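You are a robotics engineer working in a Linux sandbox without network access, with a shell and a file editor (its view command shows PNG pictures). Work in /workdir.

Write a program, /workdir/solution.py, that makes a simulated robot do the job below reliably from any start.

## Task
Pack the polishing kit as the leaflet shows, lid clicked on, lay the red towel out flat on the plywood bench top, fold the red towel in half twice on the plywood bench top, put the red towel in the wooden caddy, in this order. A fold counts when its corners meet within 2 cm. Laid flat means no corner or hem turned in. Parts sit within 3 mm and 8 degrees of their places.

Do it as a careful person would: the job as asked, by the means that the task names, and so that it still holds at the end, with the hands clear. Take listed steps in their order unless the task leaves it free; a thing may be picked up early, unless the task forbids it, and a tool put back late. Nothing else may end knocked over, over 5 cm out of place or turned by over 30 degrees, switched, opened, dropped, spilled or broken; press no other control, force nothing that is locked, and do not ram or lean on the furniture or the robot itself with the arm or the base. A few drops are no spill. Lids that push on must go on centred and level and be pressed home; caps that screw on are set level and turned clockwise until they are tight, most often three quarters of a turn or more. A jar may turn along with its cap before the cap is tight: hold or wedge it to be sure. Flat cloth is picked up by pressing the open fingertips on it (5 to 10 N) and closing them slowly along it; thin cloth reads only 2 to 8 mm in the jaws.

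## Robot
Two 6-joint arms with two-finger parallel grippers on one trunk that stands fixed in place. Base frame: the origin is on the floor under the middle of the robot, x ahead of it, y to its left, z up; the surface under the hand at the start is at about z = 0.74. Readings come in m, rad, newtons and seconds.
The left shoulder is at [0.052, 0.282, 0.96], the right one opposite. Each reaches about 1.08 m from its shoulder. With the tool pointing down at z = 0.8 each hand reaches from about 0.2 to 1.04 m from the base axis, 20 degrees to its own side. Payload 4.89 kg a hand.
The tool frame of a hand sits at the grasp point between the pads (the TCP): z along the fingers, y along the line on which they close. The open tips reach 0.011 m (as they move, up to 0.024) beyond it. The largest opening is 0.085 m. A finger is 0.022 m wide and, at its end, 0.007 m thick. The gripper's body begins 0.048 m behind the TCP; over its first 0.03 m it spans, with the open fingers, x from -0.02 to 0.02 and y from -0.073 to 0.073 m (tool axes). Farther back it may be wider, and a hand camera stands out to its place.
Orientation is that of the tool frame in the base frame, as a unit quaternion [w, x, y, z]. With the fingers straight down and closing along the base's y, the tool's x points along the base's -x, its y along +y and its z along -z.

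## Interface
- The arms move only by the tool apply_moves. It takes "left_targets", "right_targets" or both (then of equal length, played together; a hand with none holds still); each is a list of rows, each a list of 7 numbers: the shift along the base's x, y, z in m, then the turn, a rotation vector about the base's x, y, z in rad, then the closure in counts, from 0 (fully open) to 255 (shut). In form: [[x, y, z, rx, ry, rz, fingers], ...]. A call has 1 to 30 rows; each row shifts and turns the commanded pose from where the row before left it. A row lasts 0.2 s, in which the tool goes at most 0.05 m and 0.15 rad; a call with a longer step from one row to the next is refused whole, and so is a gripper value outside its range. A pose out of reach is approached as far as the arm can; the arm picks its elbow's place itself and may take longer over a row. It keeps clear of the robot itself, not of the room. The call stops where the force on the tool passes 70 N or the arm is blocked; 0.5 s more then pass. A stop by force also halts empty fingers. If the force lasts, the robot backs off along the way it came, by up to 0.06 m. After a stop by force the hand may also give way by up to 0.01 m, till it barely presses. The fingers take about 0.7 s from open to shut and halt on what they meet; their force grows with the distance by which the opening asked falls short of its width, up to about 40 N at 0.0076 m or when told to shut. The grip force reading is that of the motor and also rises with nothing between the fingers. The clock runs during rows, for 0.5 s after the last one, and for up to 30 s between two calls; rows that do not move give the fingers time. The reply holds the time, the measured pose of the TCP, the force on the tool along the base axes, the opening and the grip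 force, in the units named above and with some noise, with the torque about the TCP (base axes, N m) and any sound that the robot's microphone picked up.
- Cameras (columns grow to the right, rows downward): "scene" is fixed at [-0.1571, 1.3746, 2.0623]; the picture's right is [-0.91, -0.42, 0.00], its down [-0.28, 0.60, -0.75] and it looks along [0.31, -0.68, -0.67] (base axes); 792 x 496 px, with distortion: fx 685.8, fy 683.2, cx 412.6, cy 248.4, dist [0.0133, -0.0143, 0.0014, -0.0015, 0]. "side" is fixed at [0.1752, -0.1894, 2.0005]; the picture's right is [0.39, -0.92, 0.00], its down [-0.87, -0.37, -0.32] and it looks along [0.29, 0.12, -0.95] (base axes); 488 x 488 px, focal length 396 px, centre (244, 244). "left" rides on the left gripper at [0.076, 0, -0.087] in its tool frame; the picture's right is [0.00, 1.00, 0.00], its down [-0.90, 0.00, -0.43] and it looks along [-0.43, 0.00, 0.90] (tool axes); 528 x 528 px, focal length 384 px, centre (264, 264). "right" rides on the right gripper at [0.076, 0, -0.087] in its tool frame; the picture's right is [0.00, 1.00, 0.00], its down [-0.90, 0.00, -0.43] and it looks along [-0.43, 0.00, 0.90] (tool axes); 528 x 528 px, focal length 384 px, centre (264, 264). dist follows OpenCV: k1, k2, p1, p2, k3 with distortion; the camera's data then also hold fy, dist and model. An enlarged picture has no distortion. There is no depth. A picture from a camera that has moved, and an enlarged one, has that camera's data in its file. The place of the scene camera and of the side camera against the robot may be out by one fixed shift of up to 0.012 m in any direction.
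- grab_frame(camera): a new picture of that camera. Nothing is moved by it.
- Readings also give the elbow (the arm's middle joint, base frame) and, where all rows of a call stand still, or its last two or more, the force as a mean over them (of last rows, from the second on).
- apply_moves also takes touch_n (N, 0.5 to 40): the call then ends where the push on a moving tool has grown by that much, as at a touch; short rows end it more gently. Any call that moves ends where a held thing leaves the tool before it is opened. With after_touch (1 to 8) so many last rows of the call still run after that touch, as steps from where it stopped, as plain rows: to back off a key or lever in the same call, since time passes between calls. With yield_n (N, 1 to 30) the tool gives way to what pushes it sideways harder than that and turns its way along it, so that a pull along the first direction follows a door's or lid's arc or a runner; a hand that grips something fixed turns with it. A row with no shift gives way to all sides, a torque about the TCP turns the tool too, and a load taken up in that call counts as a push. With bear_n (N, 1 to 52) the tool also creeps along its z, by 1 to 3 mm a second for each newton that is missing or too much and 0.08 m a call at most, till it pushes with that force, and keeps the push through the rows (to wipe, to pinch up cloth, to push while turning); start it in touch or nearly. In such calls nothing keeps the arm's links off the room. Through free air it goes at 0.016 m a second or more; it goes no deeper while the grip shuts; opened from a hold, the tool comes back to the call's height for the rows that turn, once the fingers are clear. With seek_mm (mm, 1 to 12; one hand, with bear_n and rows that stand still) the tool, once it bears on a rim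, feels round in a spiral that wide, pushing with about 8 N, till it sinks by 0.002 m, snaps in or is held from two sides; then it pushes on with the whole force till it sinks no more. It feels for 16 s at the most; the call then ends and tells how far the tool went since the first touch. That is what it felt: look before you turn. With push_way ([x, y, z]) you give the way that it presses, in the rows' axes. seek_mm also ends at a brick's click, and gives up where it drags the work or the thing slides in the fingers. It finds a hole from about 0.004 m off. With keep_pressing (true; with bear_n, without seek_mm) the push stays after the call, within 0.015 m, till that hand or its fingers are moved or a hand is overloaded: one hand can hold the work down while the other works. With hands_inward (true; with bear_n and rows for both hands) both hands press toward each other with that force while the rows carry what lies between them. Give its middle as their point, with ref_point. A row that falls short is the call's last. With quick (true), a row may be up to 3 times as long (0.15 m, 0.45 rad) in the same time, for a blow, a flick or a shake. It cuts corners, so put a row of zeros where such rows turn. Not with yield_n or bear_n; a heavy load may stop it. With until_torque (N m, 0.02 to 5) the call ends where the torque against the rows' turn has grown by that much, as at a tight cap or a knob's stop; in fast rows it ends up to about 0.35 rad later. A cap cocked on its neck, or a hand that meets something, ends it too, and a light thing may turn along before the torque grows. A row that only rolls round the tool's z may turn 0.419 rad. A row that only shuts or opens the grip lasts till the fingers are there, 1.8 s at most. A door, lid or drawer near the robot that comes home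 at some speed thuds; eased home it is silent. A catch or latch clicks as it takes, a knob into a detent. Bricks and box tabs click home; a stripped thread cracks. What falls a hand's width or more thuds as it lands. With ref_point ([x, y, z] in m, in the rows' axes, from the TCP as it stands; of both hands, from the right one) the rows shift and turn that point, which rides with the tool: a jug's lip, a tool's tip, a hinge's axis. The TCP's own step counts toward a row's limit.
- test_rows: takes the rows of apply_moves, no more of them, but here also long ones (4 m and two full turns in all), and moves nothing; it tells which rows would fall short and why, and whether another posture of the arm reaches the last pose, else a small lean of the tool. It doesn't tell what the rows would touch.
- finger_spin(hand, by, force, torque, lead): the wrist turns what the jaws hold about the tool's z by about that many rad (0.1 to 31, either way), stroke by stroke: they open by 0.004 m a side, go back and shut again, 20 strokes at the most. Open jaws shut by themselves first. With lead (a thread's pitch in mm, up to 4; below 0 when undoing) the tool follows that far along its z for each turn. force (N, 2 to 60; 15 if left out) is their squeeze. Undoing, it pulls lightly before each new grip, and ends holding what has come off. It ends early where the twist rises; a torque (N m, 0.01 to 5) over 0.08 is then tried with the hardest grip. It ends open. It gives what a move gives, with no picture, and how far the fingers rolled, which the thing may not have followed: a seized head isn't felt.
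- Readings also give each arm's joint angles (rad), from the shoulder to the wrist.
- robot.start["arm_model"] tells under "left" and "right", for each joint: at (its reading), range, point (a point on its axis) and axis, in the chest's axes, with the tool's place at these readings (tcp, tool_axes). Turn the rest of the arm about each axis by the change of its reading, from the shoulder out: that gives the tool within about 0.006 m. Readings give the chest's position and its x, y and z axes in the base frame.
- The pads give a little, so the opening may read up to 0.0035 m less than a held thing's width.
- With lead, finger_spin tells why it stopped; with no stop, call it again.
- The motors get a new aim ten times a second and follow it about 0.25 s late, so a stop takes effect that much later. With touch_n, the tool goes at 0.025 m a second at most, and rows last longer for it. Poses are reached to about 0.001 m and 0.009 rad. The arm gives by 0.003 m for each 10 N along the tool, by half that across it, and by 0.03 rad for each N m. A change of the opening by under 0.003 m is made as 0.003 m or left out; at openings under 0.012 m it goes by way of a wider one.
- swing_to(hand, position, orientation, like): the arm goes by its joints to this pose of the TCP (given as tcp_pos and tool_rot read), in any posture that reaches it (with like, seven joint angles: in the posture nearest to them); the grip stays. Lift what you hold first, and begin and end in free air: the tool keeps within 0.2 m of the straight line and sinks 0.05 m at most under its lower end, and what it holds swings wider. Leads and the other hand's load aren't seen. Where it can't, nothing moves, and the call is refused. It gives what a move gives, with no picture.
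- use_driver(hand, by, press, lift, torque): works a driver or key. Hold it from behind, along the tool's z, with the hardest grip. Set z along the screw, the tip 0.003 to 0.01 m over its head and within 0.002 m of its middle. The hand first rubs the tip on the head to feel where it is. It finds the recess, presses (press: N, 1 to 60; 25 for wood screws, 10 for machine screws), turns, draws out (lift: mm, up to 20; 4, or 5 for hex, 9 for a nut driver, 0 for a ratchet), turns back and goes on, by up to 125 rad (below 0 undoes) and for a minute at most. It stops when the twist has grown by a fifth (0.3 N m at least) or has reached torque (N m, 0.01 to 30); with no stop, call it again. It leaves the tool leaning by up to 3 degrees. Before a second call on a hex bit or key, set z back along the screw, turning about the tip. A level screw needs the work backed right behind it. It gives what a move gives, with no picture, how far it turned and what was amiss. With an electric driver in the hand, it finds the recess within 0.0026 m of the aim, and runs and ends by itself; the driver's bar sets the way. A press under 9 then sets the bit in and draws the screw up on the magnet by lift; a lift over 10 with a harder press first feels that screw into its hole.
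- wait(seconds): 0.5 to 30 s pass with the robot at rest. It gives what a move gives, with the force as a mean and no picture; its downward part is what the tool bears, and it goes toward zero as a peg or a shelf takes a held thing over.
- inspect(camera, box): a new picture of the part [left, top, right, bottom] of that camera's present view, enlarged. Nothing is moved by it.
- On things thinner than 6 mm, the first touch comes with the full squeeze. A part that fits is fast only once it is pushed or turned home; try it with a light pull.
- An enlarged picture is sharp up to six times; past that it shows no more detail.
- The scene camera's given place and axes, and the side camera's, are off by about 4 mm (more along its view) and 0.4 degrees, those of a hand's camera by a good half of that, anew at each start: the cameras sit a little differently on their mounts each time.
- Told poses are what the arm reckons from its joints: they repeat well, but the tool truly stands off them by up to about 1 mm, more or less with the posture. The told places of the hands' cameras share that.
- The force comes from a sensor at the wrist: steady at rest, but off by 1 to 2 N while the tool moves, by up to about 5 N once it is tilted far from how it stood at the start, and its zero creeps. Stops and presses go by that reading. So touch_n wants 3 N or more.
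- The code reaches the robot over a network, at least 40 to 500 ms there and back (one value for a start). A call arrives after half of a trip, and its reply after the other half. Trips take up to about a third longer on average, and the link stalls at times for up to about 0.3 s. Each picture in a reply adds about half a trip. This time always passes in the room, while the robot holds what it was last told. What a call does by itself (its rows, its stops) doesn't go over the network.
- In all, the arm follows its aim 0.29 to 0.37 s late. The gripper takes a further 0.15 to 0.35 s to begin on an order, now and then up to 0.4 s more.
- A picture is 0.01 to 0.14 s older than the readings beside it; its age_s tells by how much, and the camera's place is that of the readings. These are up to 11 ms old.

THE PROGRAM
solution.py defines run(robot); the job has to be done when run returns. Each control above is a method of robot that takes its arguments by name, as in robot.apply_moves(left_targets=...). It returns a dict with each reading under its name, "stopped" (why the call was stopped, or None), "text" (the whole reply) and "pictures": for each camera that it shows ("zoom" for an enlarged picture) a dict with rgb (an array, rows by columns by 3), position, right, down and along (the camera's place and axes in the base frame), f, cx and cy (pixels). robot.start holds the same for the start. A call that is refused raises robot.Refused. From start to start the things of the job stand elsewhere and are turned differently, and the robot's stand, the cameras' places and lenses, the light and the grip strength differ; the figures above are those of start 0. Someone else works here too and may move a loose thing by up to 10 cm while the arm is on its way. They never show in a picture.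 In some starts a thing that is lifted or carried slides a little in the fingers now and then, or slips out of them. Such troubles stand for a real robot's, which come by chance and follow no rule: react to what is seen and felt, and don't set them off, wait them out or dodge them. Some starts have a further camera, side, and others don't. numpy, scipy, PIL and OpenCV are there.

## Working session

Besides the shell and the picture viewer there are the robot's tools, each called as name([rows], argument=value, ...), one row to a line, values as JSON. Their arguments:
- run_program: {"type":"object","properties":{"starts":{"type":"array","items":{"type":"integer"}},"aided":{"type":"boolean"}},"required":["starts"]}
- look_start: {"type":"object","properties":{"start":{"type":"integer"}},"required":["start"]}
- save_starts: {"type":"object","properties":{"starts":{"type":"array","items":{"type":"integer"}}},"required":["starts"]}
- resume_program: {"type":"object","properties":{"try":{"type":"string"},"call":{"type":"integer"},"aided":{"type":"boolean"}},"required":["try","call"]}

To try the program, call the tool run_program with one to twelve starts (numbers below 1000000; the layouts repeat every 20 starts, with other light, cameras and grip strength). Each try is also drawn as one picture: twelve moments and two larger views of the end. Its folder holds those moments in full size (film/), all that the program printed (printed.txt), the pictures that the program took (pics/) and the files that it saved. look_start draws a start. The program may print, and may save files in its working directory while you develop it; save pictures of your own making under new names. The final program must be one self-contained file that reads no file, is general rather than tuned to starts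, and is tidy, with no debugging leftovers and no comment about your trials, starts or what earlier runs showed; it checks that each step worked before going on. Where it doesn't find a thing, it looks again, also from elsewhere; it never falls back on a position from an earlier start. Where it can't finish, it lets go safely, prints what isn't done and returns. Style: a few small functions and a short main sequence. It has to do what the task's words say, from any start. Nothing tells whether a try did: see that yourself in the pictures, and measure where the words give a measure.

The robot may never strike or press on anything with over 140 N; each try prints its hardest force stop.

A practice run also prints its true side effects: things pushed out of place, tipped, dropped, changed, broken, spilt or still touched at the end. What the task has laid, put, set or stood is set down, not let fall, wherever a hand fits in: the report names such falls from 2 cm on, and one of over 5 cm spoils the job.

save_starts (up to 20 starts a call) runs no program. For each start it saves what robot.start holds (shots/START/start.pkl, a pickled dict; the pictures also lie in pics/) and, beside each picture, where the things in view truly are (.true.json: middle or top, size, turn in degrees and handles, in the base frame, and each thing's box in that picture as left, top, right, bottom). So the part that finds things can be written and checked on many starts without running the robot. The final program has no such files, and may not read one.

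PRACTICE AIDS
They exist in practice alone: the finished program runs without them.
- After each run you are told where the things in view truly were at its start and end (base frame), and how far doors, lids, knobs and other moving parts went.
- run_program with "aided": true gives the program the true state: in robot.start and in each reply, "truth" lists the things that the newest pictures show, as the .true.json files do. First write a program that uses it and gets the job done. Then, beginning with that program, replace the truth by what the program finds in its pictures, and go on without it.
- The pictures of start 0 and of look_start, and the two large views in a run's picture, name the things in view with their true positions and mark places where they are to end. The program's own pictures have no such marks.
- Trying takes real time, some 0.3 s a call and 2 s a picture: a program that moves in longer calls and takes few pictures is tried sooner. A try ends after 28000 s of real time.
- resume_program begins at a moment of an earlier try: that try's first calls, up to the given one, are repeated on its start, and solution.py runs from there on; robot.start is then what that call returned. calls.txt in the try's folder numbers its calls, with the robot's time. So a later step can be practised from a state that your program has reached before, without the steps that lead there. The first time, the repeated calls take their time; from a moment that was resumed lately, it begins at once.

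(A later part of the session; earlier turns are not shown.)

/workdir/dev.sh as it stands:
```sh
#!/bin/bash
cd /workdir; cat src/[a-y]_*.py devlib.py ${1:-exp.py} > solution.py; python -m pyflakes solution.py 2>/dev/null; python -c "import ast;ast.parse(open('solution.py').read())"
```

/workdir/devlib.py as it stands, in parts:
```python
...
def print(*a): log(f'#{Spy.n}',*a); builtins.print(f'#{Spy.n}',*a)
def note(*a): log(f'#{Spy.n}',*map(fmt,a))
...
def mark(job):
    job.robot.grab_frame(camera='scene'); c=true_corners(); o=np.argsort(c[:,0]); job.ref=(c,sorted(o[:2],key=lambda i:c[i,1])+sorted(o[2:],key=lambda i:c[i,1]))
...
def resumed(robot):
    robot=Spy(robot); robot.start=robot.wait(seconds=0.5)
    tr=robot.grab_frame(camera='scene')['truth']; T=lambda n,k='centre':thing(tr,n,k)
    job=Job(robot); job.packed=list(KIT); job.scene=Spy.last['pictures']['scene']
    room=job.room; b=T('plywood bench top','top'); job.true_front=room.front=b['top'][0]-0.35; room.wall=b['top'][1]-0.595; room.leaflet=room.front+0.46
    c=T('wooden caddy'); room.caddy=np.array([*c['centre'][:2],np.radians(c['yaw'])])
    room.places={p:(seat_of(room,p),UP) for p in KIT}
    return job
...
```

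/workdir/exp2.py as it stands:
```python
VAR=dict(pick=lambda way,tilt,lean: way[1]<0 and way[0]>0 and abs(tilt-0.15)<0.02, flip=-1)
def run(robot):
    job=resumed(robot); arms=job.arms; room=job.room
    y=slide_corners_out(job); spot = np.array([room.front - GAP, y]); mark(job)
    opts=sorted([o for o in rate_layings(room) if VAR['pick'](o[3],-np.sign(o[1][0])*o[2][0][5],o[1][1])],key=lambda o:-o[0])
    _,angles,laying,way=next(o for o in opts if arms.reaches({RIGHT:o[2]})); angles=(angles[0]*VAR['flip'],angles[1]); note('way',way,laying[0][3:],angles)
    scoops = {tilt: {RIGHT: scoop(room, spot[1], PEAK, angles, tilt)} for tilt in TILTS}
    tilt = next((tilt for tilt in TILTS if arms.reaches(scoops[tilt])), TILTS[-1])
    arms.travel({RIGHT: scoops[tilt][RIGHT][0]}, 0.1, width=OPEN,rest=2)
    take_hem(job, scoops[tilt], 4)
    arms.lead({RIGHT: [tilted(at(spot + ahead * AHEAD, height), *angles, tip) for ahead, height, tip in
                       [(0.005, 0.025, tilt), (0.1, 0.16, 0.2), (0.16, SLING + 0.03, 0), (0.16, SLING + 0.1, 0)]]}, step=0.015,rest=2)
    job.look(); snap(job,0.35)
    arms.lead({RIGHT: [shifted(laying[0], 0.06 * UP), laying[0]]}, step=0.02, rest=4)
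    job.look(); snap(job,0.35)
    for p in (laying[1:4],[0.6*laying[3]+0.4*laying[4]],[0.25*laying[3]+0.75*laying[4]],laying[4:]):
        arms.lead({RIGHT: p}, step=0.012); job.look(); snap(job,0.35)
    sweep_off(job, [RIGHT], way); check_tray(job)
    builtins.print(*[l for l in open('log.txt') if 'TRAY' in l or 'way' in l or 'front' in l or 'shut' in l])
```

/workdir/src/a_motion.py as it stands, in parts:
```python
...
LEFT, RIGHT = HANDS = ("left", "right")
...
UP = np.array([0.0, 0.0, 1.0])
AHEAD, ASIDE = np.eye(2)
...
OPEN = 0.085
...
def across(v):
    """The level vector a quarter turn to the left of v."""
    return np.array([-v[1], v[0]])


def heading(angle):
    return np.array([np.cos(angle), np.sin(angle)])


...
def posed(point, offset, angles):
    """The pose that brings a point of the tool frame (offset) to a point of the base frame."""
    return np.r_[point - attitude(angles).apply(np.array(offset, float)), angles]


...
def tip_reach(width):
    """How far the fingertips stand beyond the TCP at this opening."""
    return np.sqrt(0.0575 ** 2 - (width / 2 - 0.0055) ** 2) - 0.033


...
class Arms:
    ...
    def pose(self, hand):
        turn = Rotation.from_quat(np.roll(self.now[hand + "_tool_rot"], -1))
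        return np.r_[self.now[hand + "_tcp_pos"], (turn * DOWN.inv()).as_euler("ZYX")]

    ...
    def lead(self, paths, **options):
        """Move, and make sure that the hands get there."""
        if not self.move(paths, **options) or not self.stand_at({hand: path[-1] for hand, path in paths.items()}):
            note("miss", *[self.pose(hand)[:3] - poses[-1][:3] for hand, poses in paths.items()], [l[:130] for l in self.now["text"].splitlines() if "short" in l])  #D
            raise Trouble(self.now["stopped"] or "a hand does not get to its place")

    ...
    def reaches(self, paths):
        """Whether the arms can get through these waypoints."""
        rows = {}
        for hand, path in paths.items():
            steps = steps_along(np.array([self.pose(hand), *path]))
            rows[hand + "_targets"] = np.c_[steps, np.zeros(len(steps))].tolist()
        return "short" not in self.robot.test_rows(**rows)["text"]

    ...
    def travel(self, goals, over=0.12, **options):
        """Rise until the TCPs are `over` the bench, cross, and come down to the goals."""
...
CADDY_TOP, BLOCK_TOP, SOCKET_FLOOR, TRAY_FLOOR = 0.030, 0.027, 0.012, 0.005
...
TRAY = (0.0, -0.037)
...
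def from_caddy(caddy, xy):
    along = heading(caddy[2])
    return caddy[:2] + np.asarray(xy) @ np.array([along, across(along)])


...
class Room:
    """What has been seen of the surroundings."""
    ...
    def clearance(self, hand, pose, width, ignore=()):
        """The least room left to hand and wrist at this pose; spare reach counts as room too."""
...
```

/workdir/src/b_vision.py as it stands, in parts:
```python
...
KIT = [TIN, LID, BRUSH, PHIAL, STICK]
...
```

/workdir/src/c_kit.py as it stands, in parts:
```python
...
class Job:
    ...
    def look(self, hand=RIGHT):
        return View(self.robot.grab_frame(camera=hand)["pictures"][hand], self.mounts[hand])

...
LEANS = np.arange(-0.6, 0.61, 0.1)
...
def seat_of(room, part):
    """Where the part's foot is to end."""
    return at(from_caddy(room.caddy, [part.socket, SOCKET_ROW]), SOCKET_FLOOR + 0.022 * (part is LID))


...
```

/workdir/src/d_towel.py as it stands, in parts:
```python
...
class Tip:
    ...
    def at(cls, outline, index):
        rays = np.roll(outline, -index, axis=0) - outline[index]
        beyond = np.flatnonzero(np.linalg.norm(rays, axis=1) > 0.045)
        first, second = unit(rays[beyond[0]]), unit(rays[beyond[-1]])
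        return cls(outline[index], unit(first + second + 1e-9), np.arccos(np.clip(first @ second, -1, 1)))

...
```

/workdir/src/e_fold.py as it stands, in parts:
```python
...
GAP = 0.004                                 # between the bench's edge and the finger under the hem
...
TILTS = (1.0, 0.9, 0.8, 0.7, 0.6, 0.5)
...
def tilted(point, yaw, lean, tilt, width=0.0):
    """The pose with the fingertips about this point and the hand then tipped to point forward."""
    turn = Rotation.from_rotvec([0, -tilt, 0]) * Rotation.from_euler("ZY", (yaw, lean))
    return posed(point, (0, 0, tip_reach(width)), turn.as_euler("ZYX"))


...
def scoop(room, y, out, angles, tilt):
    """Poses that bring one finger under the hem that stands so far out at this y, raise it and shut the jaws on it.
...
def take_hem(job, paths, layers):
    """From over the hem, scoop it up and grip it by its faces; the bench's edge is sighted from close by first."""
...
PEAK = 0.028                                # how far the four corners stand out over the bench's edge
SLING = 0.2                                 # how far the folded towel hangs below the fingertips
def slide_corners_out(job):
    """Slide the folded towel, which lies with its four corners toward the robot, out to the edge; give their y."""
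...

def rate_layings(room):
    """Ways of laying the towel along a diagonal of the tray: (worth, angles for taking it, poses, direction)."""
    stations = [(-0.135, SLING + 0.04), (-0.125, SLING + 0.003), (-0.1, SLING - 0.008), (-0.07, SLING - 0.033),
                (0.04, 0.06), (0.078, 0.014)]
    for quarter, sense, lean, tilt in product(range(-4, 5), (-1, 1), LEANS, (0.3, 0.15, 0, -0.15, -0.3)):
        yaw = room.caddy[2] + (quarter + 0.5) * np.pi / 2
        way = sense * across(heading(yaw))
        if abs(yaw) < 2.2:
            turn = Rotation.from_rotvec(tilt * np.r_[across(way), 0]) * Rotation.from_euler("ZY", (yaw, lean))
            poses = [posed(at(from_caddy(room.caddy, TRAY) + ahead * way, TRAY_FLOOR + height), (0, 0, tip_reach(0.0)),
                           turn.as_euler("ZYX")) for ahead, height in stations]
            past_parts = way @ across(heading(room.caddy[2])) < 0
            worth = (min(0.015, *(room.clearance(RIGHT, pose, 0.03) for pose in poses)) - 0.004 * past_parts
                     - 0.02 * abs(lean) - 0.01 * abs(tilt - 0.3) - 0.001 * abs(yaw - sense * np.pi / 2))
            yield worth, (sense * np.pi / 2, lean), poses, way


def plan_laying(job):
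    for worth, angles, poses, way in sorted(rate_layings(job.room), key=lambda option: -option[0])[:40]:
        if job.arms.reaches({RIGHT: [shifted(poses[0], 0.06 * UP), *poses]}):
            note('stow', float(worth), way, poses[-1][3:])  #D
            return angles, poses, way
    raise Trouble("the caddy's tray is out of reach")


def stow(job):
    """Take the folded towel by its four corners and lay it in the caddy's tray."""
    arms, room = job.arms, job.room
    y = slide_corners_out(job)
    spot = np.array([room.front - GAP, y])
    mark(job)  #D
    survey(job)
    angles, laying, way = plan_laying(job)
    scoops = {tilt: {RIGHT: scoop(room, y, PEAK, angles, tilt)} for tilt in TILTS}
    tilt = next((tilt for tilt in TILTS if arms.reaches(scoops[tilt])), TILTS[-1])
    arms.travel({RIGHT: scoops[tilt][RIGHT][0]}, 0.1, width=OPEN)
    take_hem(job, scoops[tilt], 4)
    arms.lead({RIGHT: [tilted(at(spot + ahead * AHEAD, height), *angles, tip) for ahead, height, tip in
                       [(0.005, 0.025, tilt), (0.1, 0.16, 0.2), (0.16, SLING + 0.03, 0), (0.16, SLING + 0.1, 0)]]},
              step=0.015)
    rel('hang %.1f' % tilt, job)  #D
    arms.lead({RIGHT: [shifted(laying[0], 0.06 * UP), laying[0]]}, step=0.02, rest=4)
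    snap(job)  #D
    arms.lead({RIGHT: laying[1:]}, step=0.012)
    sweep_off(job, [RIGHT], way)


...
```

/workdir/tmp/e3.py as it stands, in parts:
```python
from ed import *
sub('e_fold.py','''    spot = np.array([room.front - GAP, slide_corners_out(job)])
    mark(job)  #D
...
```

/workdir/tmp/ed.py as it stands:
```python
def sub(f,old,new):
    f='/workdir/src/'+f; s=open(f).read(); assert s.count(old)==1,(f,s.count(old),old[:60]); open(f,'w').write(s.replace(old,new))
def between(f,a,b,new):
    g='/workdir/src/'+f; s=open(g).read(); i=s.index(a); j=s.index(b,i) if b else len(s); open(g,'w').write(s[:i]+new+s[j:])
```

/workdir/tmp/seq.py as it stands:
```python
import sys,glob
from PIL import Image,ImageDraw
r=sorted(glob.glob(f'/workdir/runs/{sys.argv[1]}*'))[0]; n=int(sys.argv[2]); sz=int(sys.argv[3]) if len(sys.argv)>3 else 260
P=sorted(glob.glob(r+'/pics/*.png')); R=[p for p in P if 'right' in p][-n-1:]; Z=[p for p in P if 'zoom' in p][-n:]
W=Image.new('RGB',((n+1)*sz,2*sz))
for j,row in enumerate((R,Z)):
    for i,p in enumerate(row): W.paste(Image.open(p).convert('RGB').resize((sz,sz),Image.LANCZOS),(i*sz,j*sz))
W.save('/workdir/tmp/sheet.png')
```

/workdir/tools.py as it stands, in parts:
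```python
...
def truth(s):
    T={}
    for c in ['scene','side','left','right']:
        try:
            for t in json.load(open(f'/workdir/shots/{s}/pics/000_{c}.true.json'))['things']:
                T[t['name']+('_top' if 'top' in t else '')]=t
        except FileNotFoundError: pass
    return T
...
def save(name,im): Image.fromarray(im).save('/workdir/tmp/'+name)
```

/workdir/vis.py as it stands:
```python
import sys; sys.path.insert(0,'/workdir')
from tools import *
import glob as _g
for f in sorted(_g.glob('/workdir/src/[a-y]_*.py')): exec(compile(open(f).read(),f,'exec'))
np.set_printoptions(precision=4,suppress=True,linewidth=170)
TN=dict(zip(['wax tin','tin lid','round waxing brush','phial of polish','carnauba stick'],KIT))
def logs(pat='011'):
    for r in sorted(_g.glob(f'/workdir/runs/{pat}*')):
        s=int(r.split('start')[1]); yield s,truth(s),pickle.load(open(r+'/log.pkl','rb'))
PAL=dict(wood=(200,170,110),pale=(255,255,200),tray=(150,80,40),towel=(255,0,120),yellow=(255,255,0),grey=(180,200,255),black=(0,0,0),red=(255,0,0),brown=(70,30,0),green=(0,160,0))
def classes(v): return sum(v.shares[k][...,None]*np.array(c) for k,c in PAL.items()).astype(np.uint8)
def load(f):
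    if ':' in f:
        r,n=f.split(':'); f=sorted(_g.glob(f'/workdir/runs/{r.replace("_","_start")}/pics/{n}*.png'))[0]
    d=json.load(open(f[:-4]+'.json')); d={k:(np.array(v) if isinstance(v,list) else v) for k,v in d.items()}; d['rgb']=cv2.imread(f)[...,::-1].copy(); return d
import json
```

View /workdir/tmp/sheet.png

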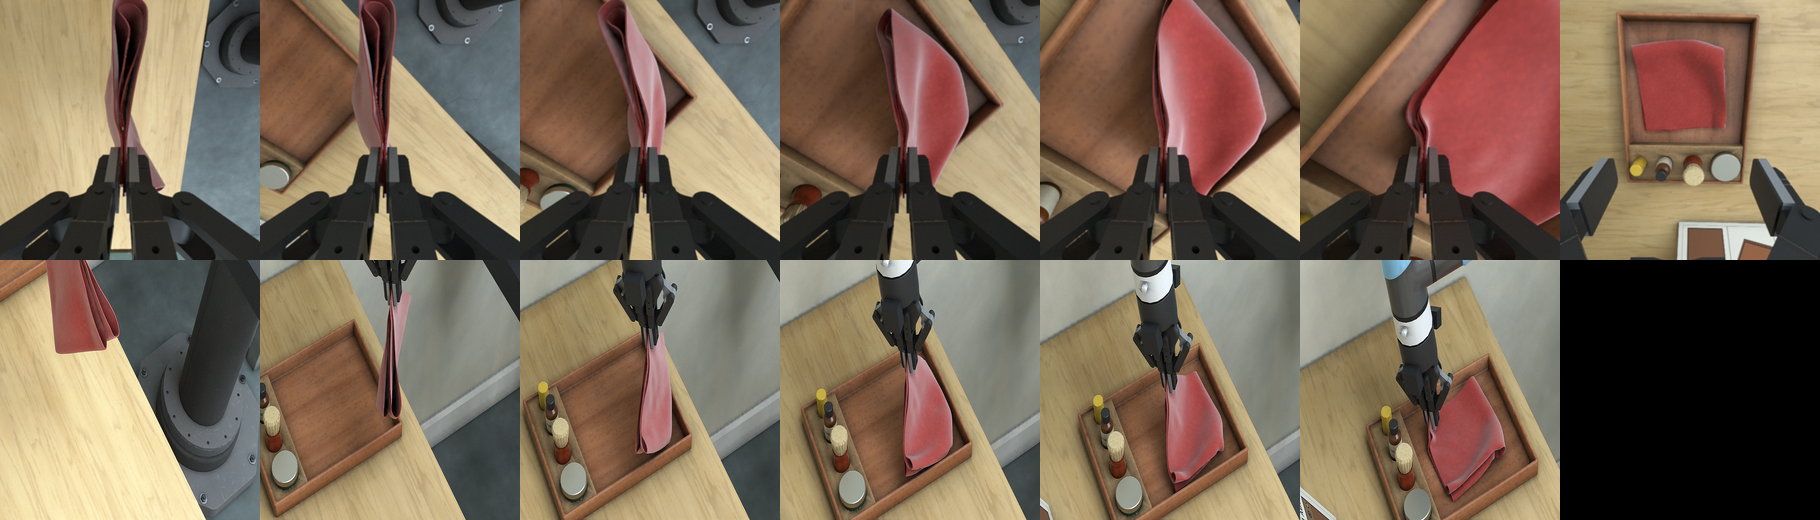

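```bash
cd /workdir; python - <<'E'
s=open('exp2.py').read()
s=s.replace("flip=-1)","flip=1, lift=lambda tilt:[(0.005, 0.025, tilt), (0.11, 0.095, 0), (0.2, 0.17, 0), (0.21, SLING + 0.03, 0), (0.16, SLING + 0.1, 0)])")
s=s.replace("[(0.005, 0.025, tilt), (0.1, 0.16, 0.2), (0.16, SLING + 0.03, 0), (0.16, SLING + 0.1, 0)]]}","VAR['lift'](tilt)]}")
s=s.replace("job=resumed(robot);","job=resumed(robot); globals()['find_front']=lambda v,g: g;")
open('exp2.py','w').write(s)
E
./dev.sh exp2.py
```

```text
(no output)
```

resume_program(try="075_start27", call=269, aided=true)

```text
start 27: the program ran to its end; ended at 714 s after 46 calls; force stops 0; side effects: none; picture: runs/078_start27/film.png
truly, at the start (base frame, m): wooden caddy middle [0.691, -0.268, 0.755], turned -91.0 degrees; wax tin middle [0.771, -0.012, 0.755], turned 172.0 degrees; round waxing brush middle [0.864, -0.079, 0.776], turned -67.0 degrees; phial of polish middle [0.599, -0.038, 0.776], turned 176.0 degrees; carnauba stick middle [0.666, -0.062, 0.765], turned 42.0 degrees; tin lid middle [0.766, -0.098, 0.745], turned 88.0 degrees; red towel middle [0.695, 0.205, 0.744], its own corners [[0.653, 0.179, 0.742], [0.539, 0.035, 0.741], [0.698, 0.246, 0.742], [0.861, 0.365, 0.741]], 68% lying open; plywood bench top top [0.84, 0.015, 0.74], turned -90.0 degrees; wooden caddy top [0.654, -0.268, 0.745], turned -91.0 degrees
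truly, at the end (base frame, m): wooden caddy middle [0.689, -0.267, 0.755], turned -91.0 degrees; wax tin middle [0.803, -0.192, 0.767], turned 138.0 degrees; round waxing brush middle [0.801, -0.255, 0.788], turned -148.0 degrees; phial of polish middle [0.8, -0.31, 0.788], turned 95.0 degrees; carnauba stick middle [0.8, -0.358, 0.777], turned -39.0 degrees; tin lid middle [0.803, -0.192, 0.779], turned -168.0 degrees; red towel middle [0.649, -0.271, 0.749], its own corners [[0.72, -0.344, 0.753], [0.727, -0.353, 0.747], [0.734, -0.352, 0.746], [0.722, -0.341, 0.755]], 27% lying open; plywood bench top top [0.84, 0.015, 0.74], turned -90.0 degrees; wooden caddy top [0.652, -0.267, 0.745], turned -91.0 degrees; leaflet middle [1.058, -0.077, 0.873], turned -92.0 degrees
#15 way [ 0.69 -0.72] [0.77 0.   0.15] (-1.5707963267948966, -1.1102230246251565e-16)
 #18 front [0. 0.]
     shut w 84.8 3.9 x [-19 -17 -16 -13] y [3 7 0 3] z [18 18 19 16] far moved [[1, 1], [2, 1]]
 #46 TRAY open 0.270 top 30 box 178x175 fill 0.924 area 0.273 GAP 16 [[-7, -1], [-14, 8], [-12, 11]]
```

```bash
cd /workdir; python tmp/seq.py 078 6 230
```

```text
(no output)
```

View /workdir/tmp/sheet.png

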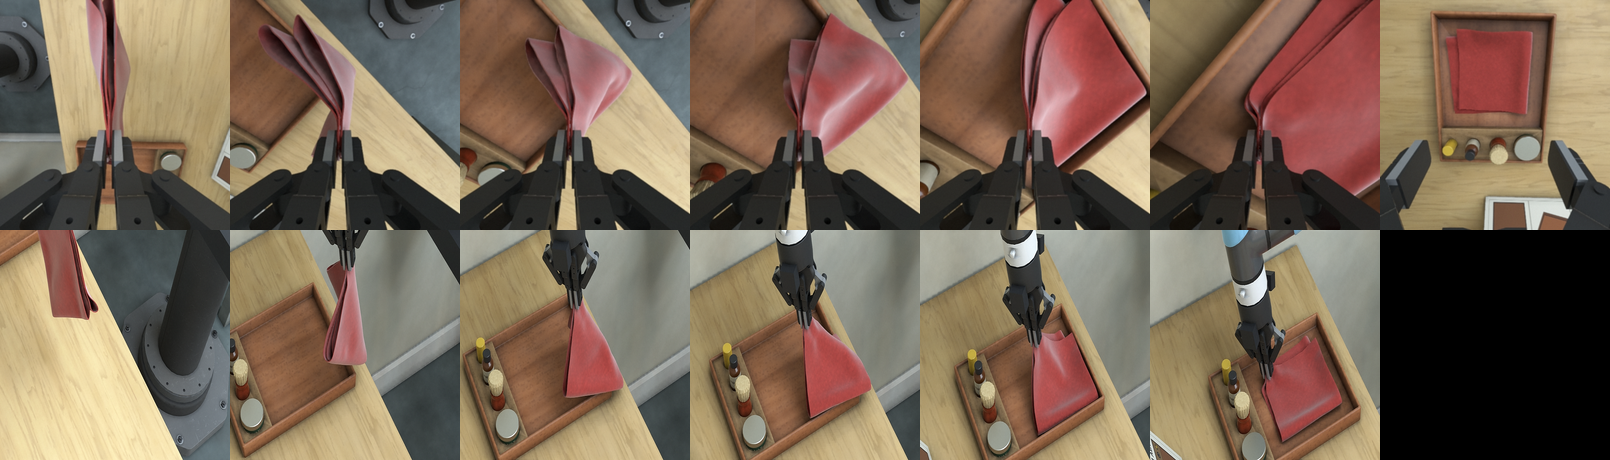

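```bash
cd /workdir; cat > exp3.py <<'E'
def run(robot):
    job=resumed(robot); globals()['find_front']=lambda v,g: g; arms=job.arms; room=job.room
    y=slide_corners_out(job); spot = np.array([room.front - GAP, y]); mark(job)
    angles=(-np.pi/2,0)
    scoops = {tilt: {RIGHT: scoop(room, spot[1], PEAK, angles, tilt)} for tilt in TILTS}
    tilt = next((tilt for tilt in TILTS if arms.reaches(scoops[tilt])), TILTS[-1])
    arms.travel({RIGHT: scoops[tilt][RIGHT][0]}, 0.1, width=OPEN,rest=2)
    take_hem(job, scoops[tilt], 4)
    arms.lead({RIGHT: [tilted(at(spot + ahead * AHEAD, height), *angles, tip) for ahead, height, tip in
        [(0.005, 0.025, tilt), (0.11, 0.095, 0), (0.2, 0.17, 0), (0.21, SLING + 0.03, 0), (0.16, SLING + 0.1, 0)]]}, step=0.015,rest=2)
    job.look()
    p=arms.pose(RIGHT); P=lambda yaw,roll=0,d=(0,0,0): np.r_[p[:3]+d,yaw,0,roll]
    for q,st in [(P(-1.57),0.02),(P(-1.57,0.15),0.01),(P(-1.57,0.3),0.01),(P(-1.57,0),0.01),(P(-1.57,-0.2),0.01),(P(-1.57,0),0.01),(P(-0.4),0.005),(P(0.77),0.005),(P(-1.57),0.02),(P(0.77),0.02),(P(0.0),0.02)]:
        arms.lead({RIGHT:[q]},step=st,rest=6); job.look()
E
./dev.sh exp3.py; cat > tmp/last.py <<'E'
import sys,glob
from PIL import Image
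r=sorted(glob.glob(f'/workdir/runs/{sys.argv[1]}*'))[0]; n=int(sys.argv[2]); sz=int(sys.argv[3]); c=int(sys.argv[4])
R=[p for p in sorted(glob.glob(r+'/pics/*.png')) if 'right' in p][-n:]
W=Image.new('RGB',(c*sz,sz*((n+c-1)//c)))
for i,p in enumerate(R): W.paste(Image.open(p).convert('RGB').resize((sz,sz),Image.LANCZOS),(i%c*sz,i//c*sz))
W.save('/workdir/tmp/sheet.png')
E
```

```text
(no output)
```

resume_program(try="075_start27", call=269, aided=true)

```text
start 27: the program ran to its end; ended at 731 s after 46 calls; force stops 0; side effects: shop towel is still touched; picture: runs/079_start27/film.png
truly, at the start (base frame, m): wooden caddy middle [0.691, -0.268, 0.755], turned -91.0 degrees; wax tin middle [0.771, -0.012, 0.755], turned 172.0 degrees; round waxing brush middle [0.864, -0.079, 0.776], turned -67.0 degrees; phial of polish middle [0.599, -0.038, 0.776], turned 176.0 degrees; carnauba stick middle [0.666, -0.062, 0.765], turned 42.0 degrees; tin lid middle [0.766, -0.098, 0.745], turned 88.0 degrees; red towel middle [0.695, 0.205, 0.744], its own corners [[0.653, 0.179, 0.742], [0.539, 0.035, 0.741], [0.698, 0.246, 0.742], [0.861, 0.365, 0.741]], 68% lying open; plywood bench top top [0.84, 0.015, 0.74], turned -90.0 degrees; wooden caddy top [0.654, -0.268, 0.745], turned -91.0 degrees
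truly, at the end (base frame, m): wooden caddy middle [0.689, -0.267, 0.755], turned -91.0 degrees; wax tin middle [0.803, -0.192, 0.767], turned 138.0 degrees; round waxing brush middle [0.801, -0.255, 0.788], turned -148.0 degrees; phial of polish middle [0.8, -0.31, 0.788], turned 95.0 degrees; carnauba stick middle [0.8, -0.358, 0.777], turned -39.0 degrees; tin lid middle [0.803, -0.192, 0.779], turned -168.0 degrees; red towel middle [0.642, 0.055, 0.945], its own corners [[0.641, 0.054, 1.052], [0.641, 0.054, 1.058], [0.644, 0.053, 1.06], [0.644, 0.055, 1.056]], 9% lying open; plywood bench top top [0.84, 0.015, 0.74], turned -90.0 degrees; wooden caddy top [0.652, -0.267, 0.745], turned -91.0 degrees
```

```bash
cd /workdir; python tmp/last.py 079 12 220 6
```

```text
(no output)
```

View /workdir/tmp/sheet.png

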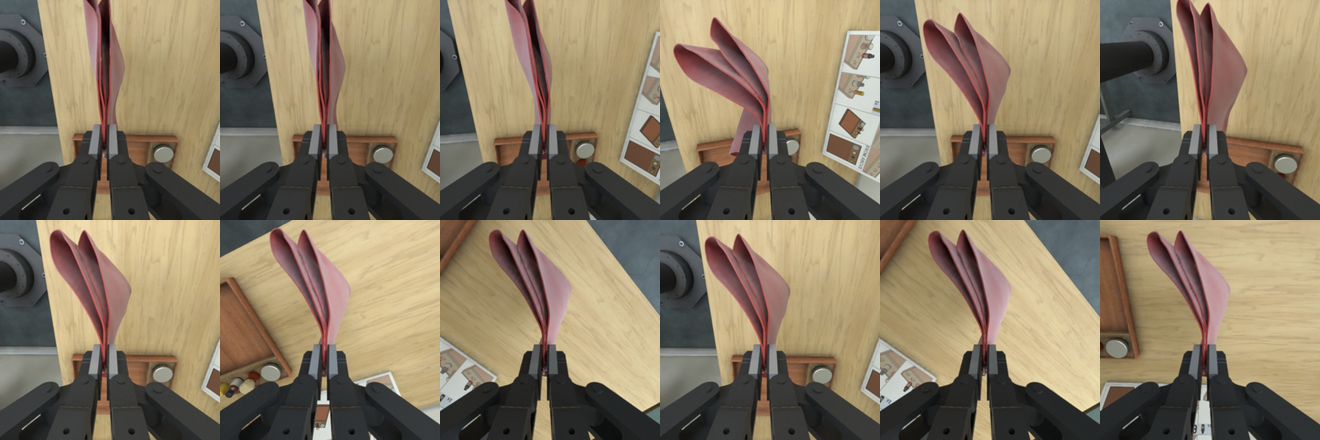

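```bash
cd /workdir; cat tmp/lay.py; cd tmp; cat > e4.py <<'E'
from ed import *
between('e_fold.py','def rate_layings','def plan_laying','''def rate_layings(room):
    """Ways of laying the towel along a diagonal of the tray: (worth, angles for taking it, poses, direction).

    A tipped hand buckles the hanging towel, so it tips late if there is room for that.
    """
    stations = [(-0.135, SLING + 0.04), (-0.125, SLING + 0.003), (-0.1, SLING - 0.008), (-0.07, SLING - 0.033),
                (0.04, 0.06), (0.078, 0.014)]
    tilts = (0.3, 0.15, 0, -0.15, -0.3)
    for quarter, sense, lean, early, late in product(range(-4, 5), (-1, 1), LEANS[::2], tilts, tilts):
        yaw = room.caddy[2] + (quarter + 0.5) * np.pi / 2
        way = sense * across(heading(yaw))
        if abs(yaw) < 2.2 and abs(late - early) < 0.4:
            turns = (Rotation.from_rotvec(np.outer([early] * 4 + [(early + late) / 2, late], np.r_[across(way), 0]))
                     * Rotation.from_euler("ZY", (yaw, lean))).as_euler("ZYX")
            poses = [posed(at(from_caddy(room.caddy, TRAY) + ahead * way, TRAY_FLOOR + height), (0, 0, tip_reach(0.0)),
                           turn) for (ahead, height), turn in zip(stations, turns)]
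            past_parts = way @ across(heading(room.caddy[2])) < 0
            worth = (min(0.015, *(room.clearance(RIGHT, pose, 0.03) for pose in poses)) - 0.004 * past_parts
                     - 0.02 * abs(lean) - 0.06 * abs(early) - 0.01 * abs(late - 0.3) - 0.001 * abs(yaw))
            yield worth, (sense * np.pi / 2, lean), poses, way


''')
sub('e_fold.py','[(0.005, 0.025, tilt), (0.1, 0.16, 0.2), (0.16, SLING + 0.03, 0), (0.16, SLING + 0.1, 0)]]},','[(0.005, 0.025, tilt), (0.11, 0.095, 0), (0.2, 0.17, 0), (0.21, SLING + 0.1, 0)]]},')
E
python e4.py
```

```text
from vis import *
for s in range(20):
    T=truth(s); th=T['things'] if isinstance(T,dict) and 'things' in T else T
    def g(n,k):
        return next(t for t in (th.values() if isinstance(th,dict) else th) if t['name']==n and k in t)
    room=Room(); b=g('plywood bench top','top'); room.front=b['top'][0]-0.35; room.wall=b['top'][1]-0.595; room.leaflet=room.front+0.46
    c=g('wooden caddy','centre'); room.caddy=np.array([*c['centre'][:2],np.radians(c['yaw'])]); room.places={p:(seat_of(room,p),UP) for p in KIT}
    best={}
    for w,(y0,lean),poses,way in rate_layings(room):
        sense=np.sign(y0); tilt=-sense*poses[0][5]; cl=min(room.clearance(RIGHT,p,0.03) for p in poses)
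        if tilt<-0.01 or way[1]<0: continue
        k=tuple(way.round(1))
        if k not in best or w>best[k][0]: best[k]=(w,cl,lean,tilt,poses[0][3],poses[0][3]-y0)
    print(s,'yaw %4d'%c['yaw'],' | '.join('(%.1f %.1f) w%3d cl%3d lean %.1f tilt %.2f yaw %.1f turn %.1f'%(*k,1000*v[0],1000*v[1],*v[2:]) for k,v in sorted(best.items(),key=lambda kv:-kv[1][0])))
```

```bash
cd /workdir; cat > tmp/lay.py <<'E'
from vis import *
import time
for s in range(20):
    T=truth(s); th=T
    def g(n,k):
        return next(t for t in th.values() if t['name']==n and k in t)
    room=Room(); b=g('plywood bench top','top'); room.front=b['top'][0]-0.35; room.wall=b['top'][1]-0.595; room.leaflet=room.front+0.46
    c=g('wooden caddy','centre'); room.caddy=np.array([*c['centre'][:2],np.radians(c['yaw'])]); room.places={p:(seat_of(room,p),UP) for p in KIT}
    best={}; t=time.time()
    for w,(y0,lean),poses,way in rate_layings(room):
        sense=np.sign(y0); cl=min(room.clearance(RIGHT,p,0.03) for p in poses) if w>-0.03 else -1
        k=tuple(way.round(1))
        if k not in best or w>best[k][0]: best[k]=(w,cl,lean,-sense*poses[0][5],-sense*poses[-1][5],poses[0][3])
    print(s,'%.1fs yaw %4d'%(time.time()-t,c['yaw']),' | '.join('(%.1f %.1f) w%3d cl%3d lean %.1f tilt %.2f %.2f yaw %.1f'%(*k,1000*v[0],1000*v[1],*v[2:]) for k,v in sorted(best.items(),key=lambda kv:-kv[1][0])[:2]))
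E
./py tmp/lay.py
```

```text
0 1.8s yaw  -96 (0.6 -0.8) w  9 cl 24 lean -0.0 tilt 0.00 -0.15 yaw 0.7 | (-0.8 -0.6) w  7 cl 19 lean -0.0 tilt 0.00 0.00 yaw -0.9
1 1.7s yaw   -2 (0.7 -0.7) w  5 cl 19 lean -0.0 tilt 0.00 -0.15 yaw 0.8 | (-0.7 -0.7) w  5 cl 23 lean -0.0 tilt 0.00 -0.15 yaw -0.8
2 1.6s yaw    6 (-0.6 -0.8) w  4 cl 15 lean -0.0 tilt 0.00 -0.30 yaw -0.7 | (0.8 -0.6) w  4 cl 15 lean -0.0 tilt 0.00 -0.30 yaw 0.9
3 2.3s yaw   12 (-0.5 -0.8) w  4 cl 15 lean -0.0 tilt 0.00 -0.30 yaw -0.6 | (0.8 -0.5) w  4 cl 15 lean -0.0 tilt 0.00 -0.30 yaw 1.0
4 2.1s yaw  -19 (-0.9 -0.4) w  0 cl 23 lean -0.2 tilt 0.00 -0.31 yaw -1.1 | (0.9 0.4) w -1 cl 14 lean 0.4 tilt 0.00 -0.32 yaw 2.0
5 1.8s yaw   88 (-0.7 -0.7) w 11 cl 19 lean -0.0 tilt 0.00 0.00 yaw -0.8 | (0.7 -0.7) w  7 cl 19 lean -0.0 tilt 0.00 0.00 yaw 0.8
6 1.8s yaw   88 (-0.7 -0.7) w 11 cl 19 lean -0.0 tilt 0.00 0.00 yaw -0.8 | (0.7 -0.7) w  7 cl 19 lean -0.0 tilt 0.00 0.00 yaw 0.8
7 2.0s yaw  -91 (0.7 -0.7) w 12 cl 15 lean -0.0 tilt 0.00 0.15 yaw 0.8 | (0.7 0.7) w 12 cl 15 lean -0.0 tilt -0.00 0.15 yaw -0.8
8 2.6s yaw  104 (-0.9 0.5) w 12 cl 15 lean -0.0 tilt -0.00 0.15 yaw 1.0 | (-0.5 -0.9) w 11 cl 19 lean -0.0 tilt 0.00 0.00 yaw -0.5
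9 1.5s yaw    8 (0.8 -0.6) w -2 cl 15 lean 0.4 tilt 0.00 -0.16 yaw 0.9 | (-0.6 -0.8) w -3 cl 21 lean -0.4 tilt -0.00 -0.32 yaw -0.6
10 1.5s yaw    8 (-0.6 -0.8) w  0 cl 23 lean -0.2 tilt -0.00 -0.31 yaw -0.6 | (0.8 -0.6) w  0 cl 23 lean 0.2 tilt 0.00 -0.31 yaw 0.9
11 2.1s yaw  -31 (1.0 0.2) w  6 cl 16 lean 0.2 tilt 0.00 0.00 yaw 1.8 | (-1.0 -0.2) w  2 cl 17 lean -0.2 tilt 0.00 0.00 yaw -1.3
12 2.3s yaw  -11 (-0.8 -0.6) w  0 cl 23 lean -0.2 tilt 0.00 -0.31 yaw -1.0 | (0.6 -0.8) w  0 cl 13 lean 0.2 tilt 0.00 -0.31 yaw 0.6
13 2.2s yaw  -90 (0.7 0.7) w 12 cl 15 lean -0.0 tilt -0.00 0.15 yaw -0.8 | (0.7 -0.7) w 12 cl 15 lean -0.0 tilt 0.00 0.15 yaw 0.8
14 2.9s yaw -116 (0.9 0.3) w 12 cl 15 lean -0.0 tilt -0.00 0.15 yaw -1.2 | (0.3 -0.9) w 10 cl 24 lean -0.0 tilt 0.00 -0.15 yaw 0.3
15 2.3s yaw -103 (0.8 0.5) w 12 cl 15 lean -0.0 tilt -0.00 0.15 yaw -1.0 | (0.5 -0.8) w 11 cl 19 lean -0.0 tilt 0.00 0.00 yaw 0.6
16 2.3s yaw -122 (1.0 0.2) w 12 cl 15 lean -0.0 tilt -0.00 0.15 yaw -1.3 | (0.2 -1.0) w 10 cl 24 lean -0.0 tilt 0.00 -0.15 yaw 0.2
17 1.8s yaw   18 (0.9 -0.5) w  0 cl 19 lean 0.2 tilt 0.00 -0.31 yaw 1.1 | (-0.5 -0.9) w -3 cl 18 lean -0.4 tilt 0.00 -0.32 yaw -0.5
18 1.3s yaw    3 (-0.7 -0.7) w  4 cl 22 lean -0.0 tilt 0.00 -0.30 yaw -0.7 | (0.7 -0.7) w  4 cl 22 lean -0.0 tilt 0.00 -0.30 yaw 0.8
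19 1.8s yaw   23 (-0.9 0.4) w  2 cl 14 lean 0.4 tilt -0.00 -0.00 yaw 1.2 | (0.9 -0.4) w  0 cl 22 lean 0.2 tilt 0.00 -0.31 yaw 1.2
```

```bash
cd /workdir/tmp; cat > e5.py <<'E'
from ed import *
sub('e_fold.py','min(0.015, *(room.clearance(RIGHT, pose, 0.03) for pose in poses)) - 0.004','min(0.012, *(room.clearance(RIGHT, pose, 0.03) for pose in poses)) - 0.004')
sub('e_fold.py','- 0.02 * abs(lean) - 0.06 * abs(early) - 0.01 * abs(late - 0.3)','- 0.015 * abs(lean) - 0.06 * abs(early) - 0.015 * abs(late - 0.3)')
E
python e5.py; cd ..; ./py tmp/lay.py | cut -c1-90; python - <<'E'
s=open('exp2.py').read()
s=s.replace("way[1]<0 and way[0]>0 and abs(tilt-0.15)<0.02","way[1]<0 and way[0]>0")
s=s.replace("(0.21, SLING + 0.03, 0), (0.16, SLING + 0.1, 0)","(0.21, SLING + 0.1, 0)").replace("note('way',way,laying[0][3:],angles)","note('way',way,laying[0][3:],laying[-1][3:])")
open('exp2.py','w').write(s)
E
./dev.sh exp2.py
```

```text
0 1.9s yaw  -96 (0.8 0.6) w  5 cl 13 lean -0.2 tilt 0.00 0.15 yaw -0.9 | (0.6 -0.8) w  4 c
1 1.6s yaw   -2 (-0.7 -0.7) w  1 cl 13 lean -0.2 tilt 0.00 0.15 yaw -0.8 | (0.7 0.7) w  1 
2 1.5s yaw    6 (-0.6 -0.8) w -1 cl 15 lean -0.0 tilt 0.00 -0.30 yaw -0.7 | (-0.8 0.6) w -
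3 2.3s yaw   12 (-0.8 0.5) w  1 cl 10 lean 0.4 tilt 0.00 0.16 yaw 1.0 | (0.8 -0.5) w  0 cl
4 2.1s yaw  -19 (-0.9 -0.4) w -2 cl 10 lean -0.4 tilt 0.00 0.16 yaw -1.1 | (0.9 0.4) w -5 
5 1.5s yaw   88 (-0.7 -0.7) w  7 cl 10 lean -0.0 tilt 0.00 0.15 yaw -0.8 | (0.7 -0.7) w  2
6 1.6s yaw   88 (-0.7 -0.7) w  6 cl 19 lean -0.0 tilt 0.00 0.00 yaw -0.8 | (0.7 -0.7) w  2
7 1.9s yaw  -91 (0.7 0.7) w 10 cl 11 lean -0.0 tilt -0.00 0.30 yaw -0.8 | (0.7 -0.7) w  8 
8 2.4s yaw  104 (-0.9 0.5) w  9 cl 10 lean -0.0 tilt -0.00 0.30 yaw 1.0 | (-0.5 -0.9) w  6
9 1.1s yaw    8 (0.8 -0.6) w -5 cl 15 lean 0.4 tilt 0.00 -0.16 yaw 0.9 | (-0.6 -0.8) w -7 
10 1.3s yaw    8 (0.8 -0.6) w -2 cl 12 lean 0.2 tilt 0.00 -0.15 yaw 0.9 | (-0.6 -0.8) w -4
11 2.0s yaw  -31 (1.0 0.2) w  4 cl 12 lean 0.2 tilt 0.00 0.15 yaw 1.8 | (-1.0 -0.2) w  1 c
12 2.1s yaw  -11 (-0.8 -0.6) w -2 cl 12 lean -0.2 tilt 0.00 -0.15 yaw -1.0 | (0.6 -0.8) w 
13 2.1s yaw  -90 (0.7 0.7) w 10 cl 11 lean -0.0 tilt -0.00 0.30 yaw -0.8 | (0.7 -0.7) w  9
14 2.9s yaw -116 (0.9 0.3) w  9 cl 11 lean -0.0 tilt -0.00 0.30 yaw -1.2 | (-0.9 -0.3) w  
15 2.7s yaw -103 (0.8 0.5) w 10 cl 11 lean -0.0 tilt -0.00 0.30 yaw -1.0 | (0.5 -0.8) w  6
16 2.4s yaw -122 (1.0 0.2) w  9 cl 11 lean -0.0 tilt -0.00 0.30 yaw -1.3 | (-1.0 -0.2) w  
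17 1.6s yaw   18 (0.9 -0.5) w -2 cl 10 lean 0.4 tilt 0.00 0.16 yaw 1.1 | (-0.9 0.5) w -3 c
18 1.2s yaw    3 (-0.7 -0.7) w -1 cl 22 lean -0.0 tilt 0.00 -0.30 yaw -0.7 | (0.7 -0.7) w 
19 1.7s yaw   23 (-0.9 0.4) w  0 cl 10 lean 0.4 tilt -0.00 0.16 yaw 1.2 | (0.9 -0.4) w -3 
```

resume_program(try="075_start27", call=269, aided=true)

```text
start 27: the program ran to its end; ended at 713 s after 46 calls; force stops 0; side effects: none; picture: runs/080_start27/film.png
truly, at the start (base frame, m): wooden caddy middle [0.691, -0.268, 0.755], turned -91.0 degrees; wax tin middle [0.771, -0.012, 0.755], turned 172.0 degrees; round waxing brush middle [0.864, -0.079, 0.776], turned -67.0 degrees; phial of polish middle [0.599, -0.038, 0.776], turned 176.0 degrees; carnauba stick middle [0.666, -0.062, 0.765], turned 42.0 degrees; tin lid middle [0.766, -0.098, 0.745], turned 88.0 degrees; red towel middle [0.695, 0.205, 0.744], its own corners [[0.653, 0.179, 0.742], [0.539, 0.035, 0.741], [0.698, 0.246, 0.742], [0.861, 0.365, 0.741]], 68% lying open; plywood bench top top [0.84, 0.015, 0.74], turned -90.0 degrees; wooden caddy top [0.654, -0.268, 0.745], turned -91.0 degrees
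truly, at the end (base frame, m): wooden caddy middle [0.689, -0.267, 0.755], turned -91.0 degrees; wax tin middle [0.803, -0.192, 0.767], turned 138.0 degrees; round waxing brush middle [0.801, -0.255, 0.788], turned -148.0 degrees; phial of polish middle [0.8, -0.31, 0.788], turned 95.0 degrees; carnauba stick middle [0.8, -0.358, 0.777], turned -39.0 degrees; tin lid middle [0.803, -0.192, 0.779], turned -168.0 degrees; red towel middle [0.65, -0.27, 0.751], its own corners [[0.721, -0.344, 0.751], [0.728, -0.353, 0.748], [0.736, -0.352, 0.746], [0.722, -0.34, 0.754]], 27% lying open; plywood bench top top [0.84, 0.015, 0.74], turned -90.0 degrees; wooden caddy top [0.652, -0.267, 0.745], turned -91.0 degrees; leaflet middle [1.058, -0.077, 0.873], turned -92.0 degrees
#15 way [ 0.69 -0.72] [0.77 0.   0.  ] [0.77 0.   0.15]
 #18 front [0. 0.]
     shut w 84.8 3.9 x [-19 -18 -16 -14] y [ 2  6 -1  2] z [17 18 19 16] far moved [[1, 0], [0, 0]]
 #46 TRAY open 0.270 top 26 box 177x175 fill 0.927 area 0.270 GAP 18 [[-8, -1], [-15, 8], [-14, 12]]
```

```bash
cd /workdir; python tmp/seq.py 080 6 230
```

```text
(no output)
```

View /workdir/tmp/sheet.png

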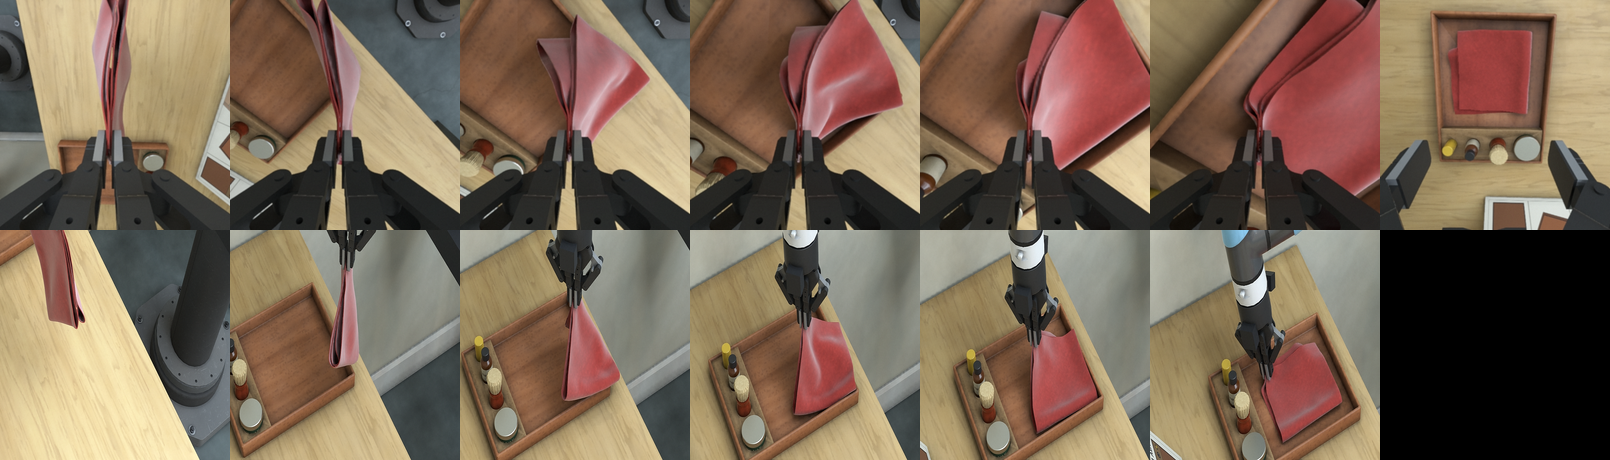

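```bash
cd /workdir/tmp; cat > e6.py <<'E'
from ed import *
sub('e_fold.py','''(-0.1, SLING - 0.008), (-0.07, SLING - 0.033),
                (0.04, 0.06), (0.078, 0.014)]''','''(-0.105, SLING - 0.008), (-0.105, SLING - 0.04),
                (-0.02, 0.09), (0.078, 0.014)]''')
sub('e_fold.py','[early] * 4 + [(early + late) / 2, late]','[early] * 5 + [late]')
E
python e6.py; cd ..; sed -i 's/for p in (laying\[1:4\].*/for p in (laying[1:3],laying[3:4],[0.5*laying[3]+0.5*laying[4]],laying[4:5],[0.5*laying[4]+0.5*laying[5]],laying[5:]):/' exp2.py; ./dev.sh exp2.py
```

```text
(no output)
```

resume_program(try="075_start27", call=269, aided=true)

```text
start 27: the program ran to its end; ended at 719 s after 53 calls; force stops 0; side effects: none; picture: runs/081_start27/film.png
truly, at the start (base frame, m): wooden caddy middle [0.691, -0.268, 0.755], turned -91.0 degrees; wax tin middle [0.771, -0.012, 0.755], turned 172.0 degrees; round waxing brush middle [0.864, -0.079, 0.776], turned -67.0 degrees; phial of polish middle [0.599, -0.038, 0.776], turned 176.0 degrees; carnauba stick middle [0.666, -0.062, 0.765], turned 42.0 degrees; tin lid middle [0.766, -0.098, 0.745], turned 88.0 degrees; red towel middle [0.695, 0.205, 0.744], its own corners [[0.653, 0.179, 0.742], [0.539, 0.035, 0.741], [0.698, 0.246, 0.742], [0.861, 0.365, 0.741]], 68% lying open; plywood bench top top [0.84, 0.015, 0.74], turned -90.0 degrees; wooden caddy top [0.654, -0.268, 0.745], turned -91.0 degrees
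truly, at the end (base frame, m): wooden caddy middle [0.689, -0.267, 0.755], turned -91.0 degrees; wax tin middle [0.803, -0.192, 0.767], turned 138.0 degrees; round waxing brush middle [0.801, -0.255, 0.788], turned -148.0 degrees; phial of polish middle [0.8, -0.31, 0.788], turned 95.0 degrees; carnauba stick middle [0.8, -0.358, 0.777], turned -39.0 degrees; tin lid middle [0.803, -0.192, 0.779], turned -168.0 degrees; red towel middle [0.654, -0.268, 0.749], its own corners [[0.72, -0.345, 0.752], [0.729, -0.354, 0.749], [0.736, -0.353, 0.746], [0.722, -0.342, 0.754]], 27% lying open; plywood bench top top [0.84, 0.015, 0.74], turned -90.0 degrees; wooden caddy top [0.652, -0.267, 0.745], turned -91.0 degrees; leaflet middle [1.058, -0.077, 0.873], turned -92.0 degrees
#15 way [ 0.69 -0.72] [0.77 0.   0.  ] [0.77 0.   0.15]
 #19 front [0. 0.]
     shut w 84.8 4.4 x [-18 -17 -16 -13] y [ 2  7 -1  2] z [20 20 21 18] far moved [[1, 0], [1, 0]]
 #53 TRAY open 0.270 top 26 box 178x178 fill 0.921 area 0.276 GAP 17 [[-7, -1], [-16, 8], [-14, 11]]
```

```bash
cd /workdir; python tmp/seq.py 081 7 230
```

```text
(no output)
```

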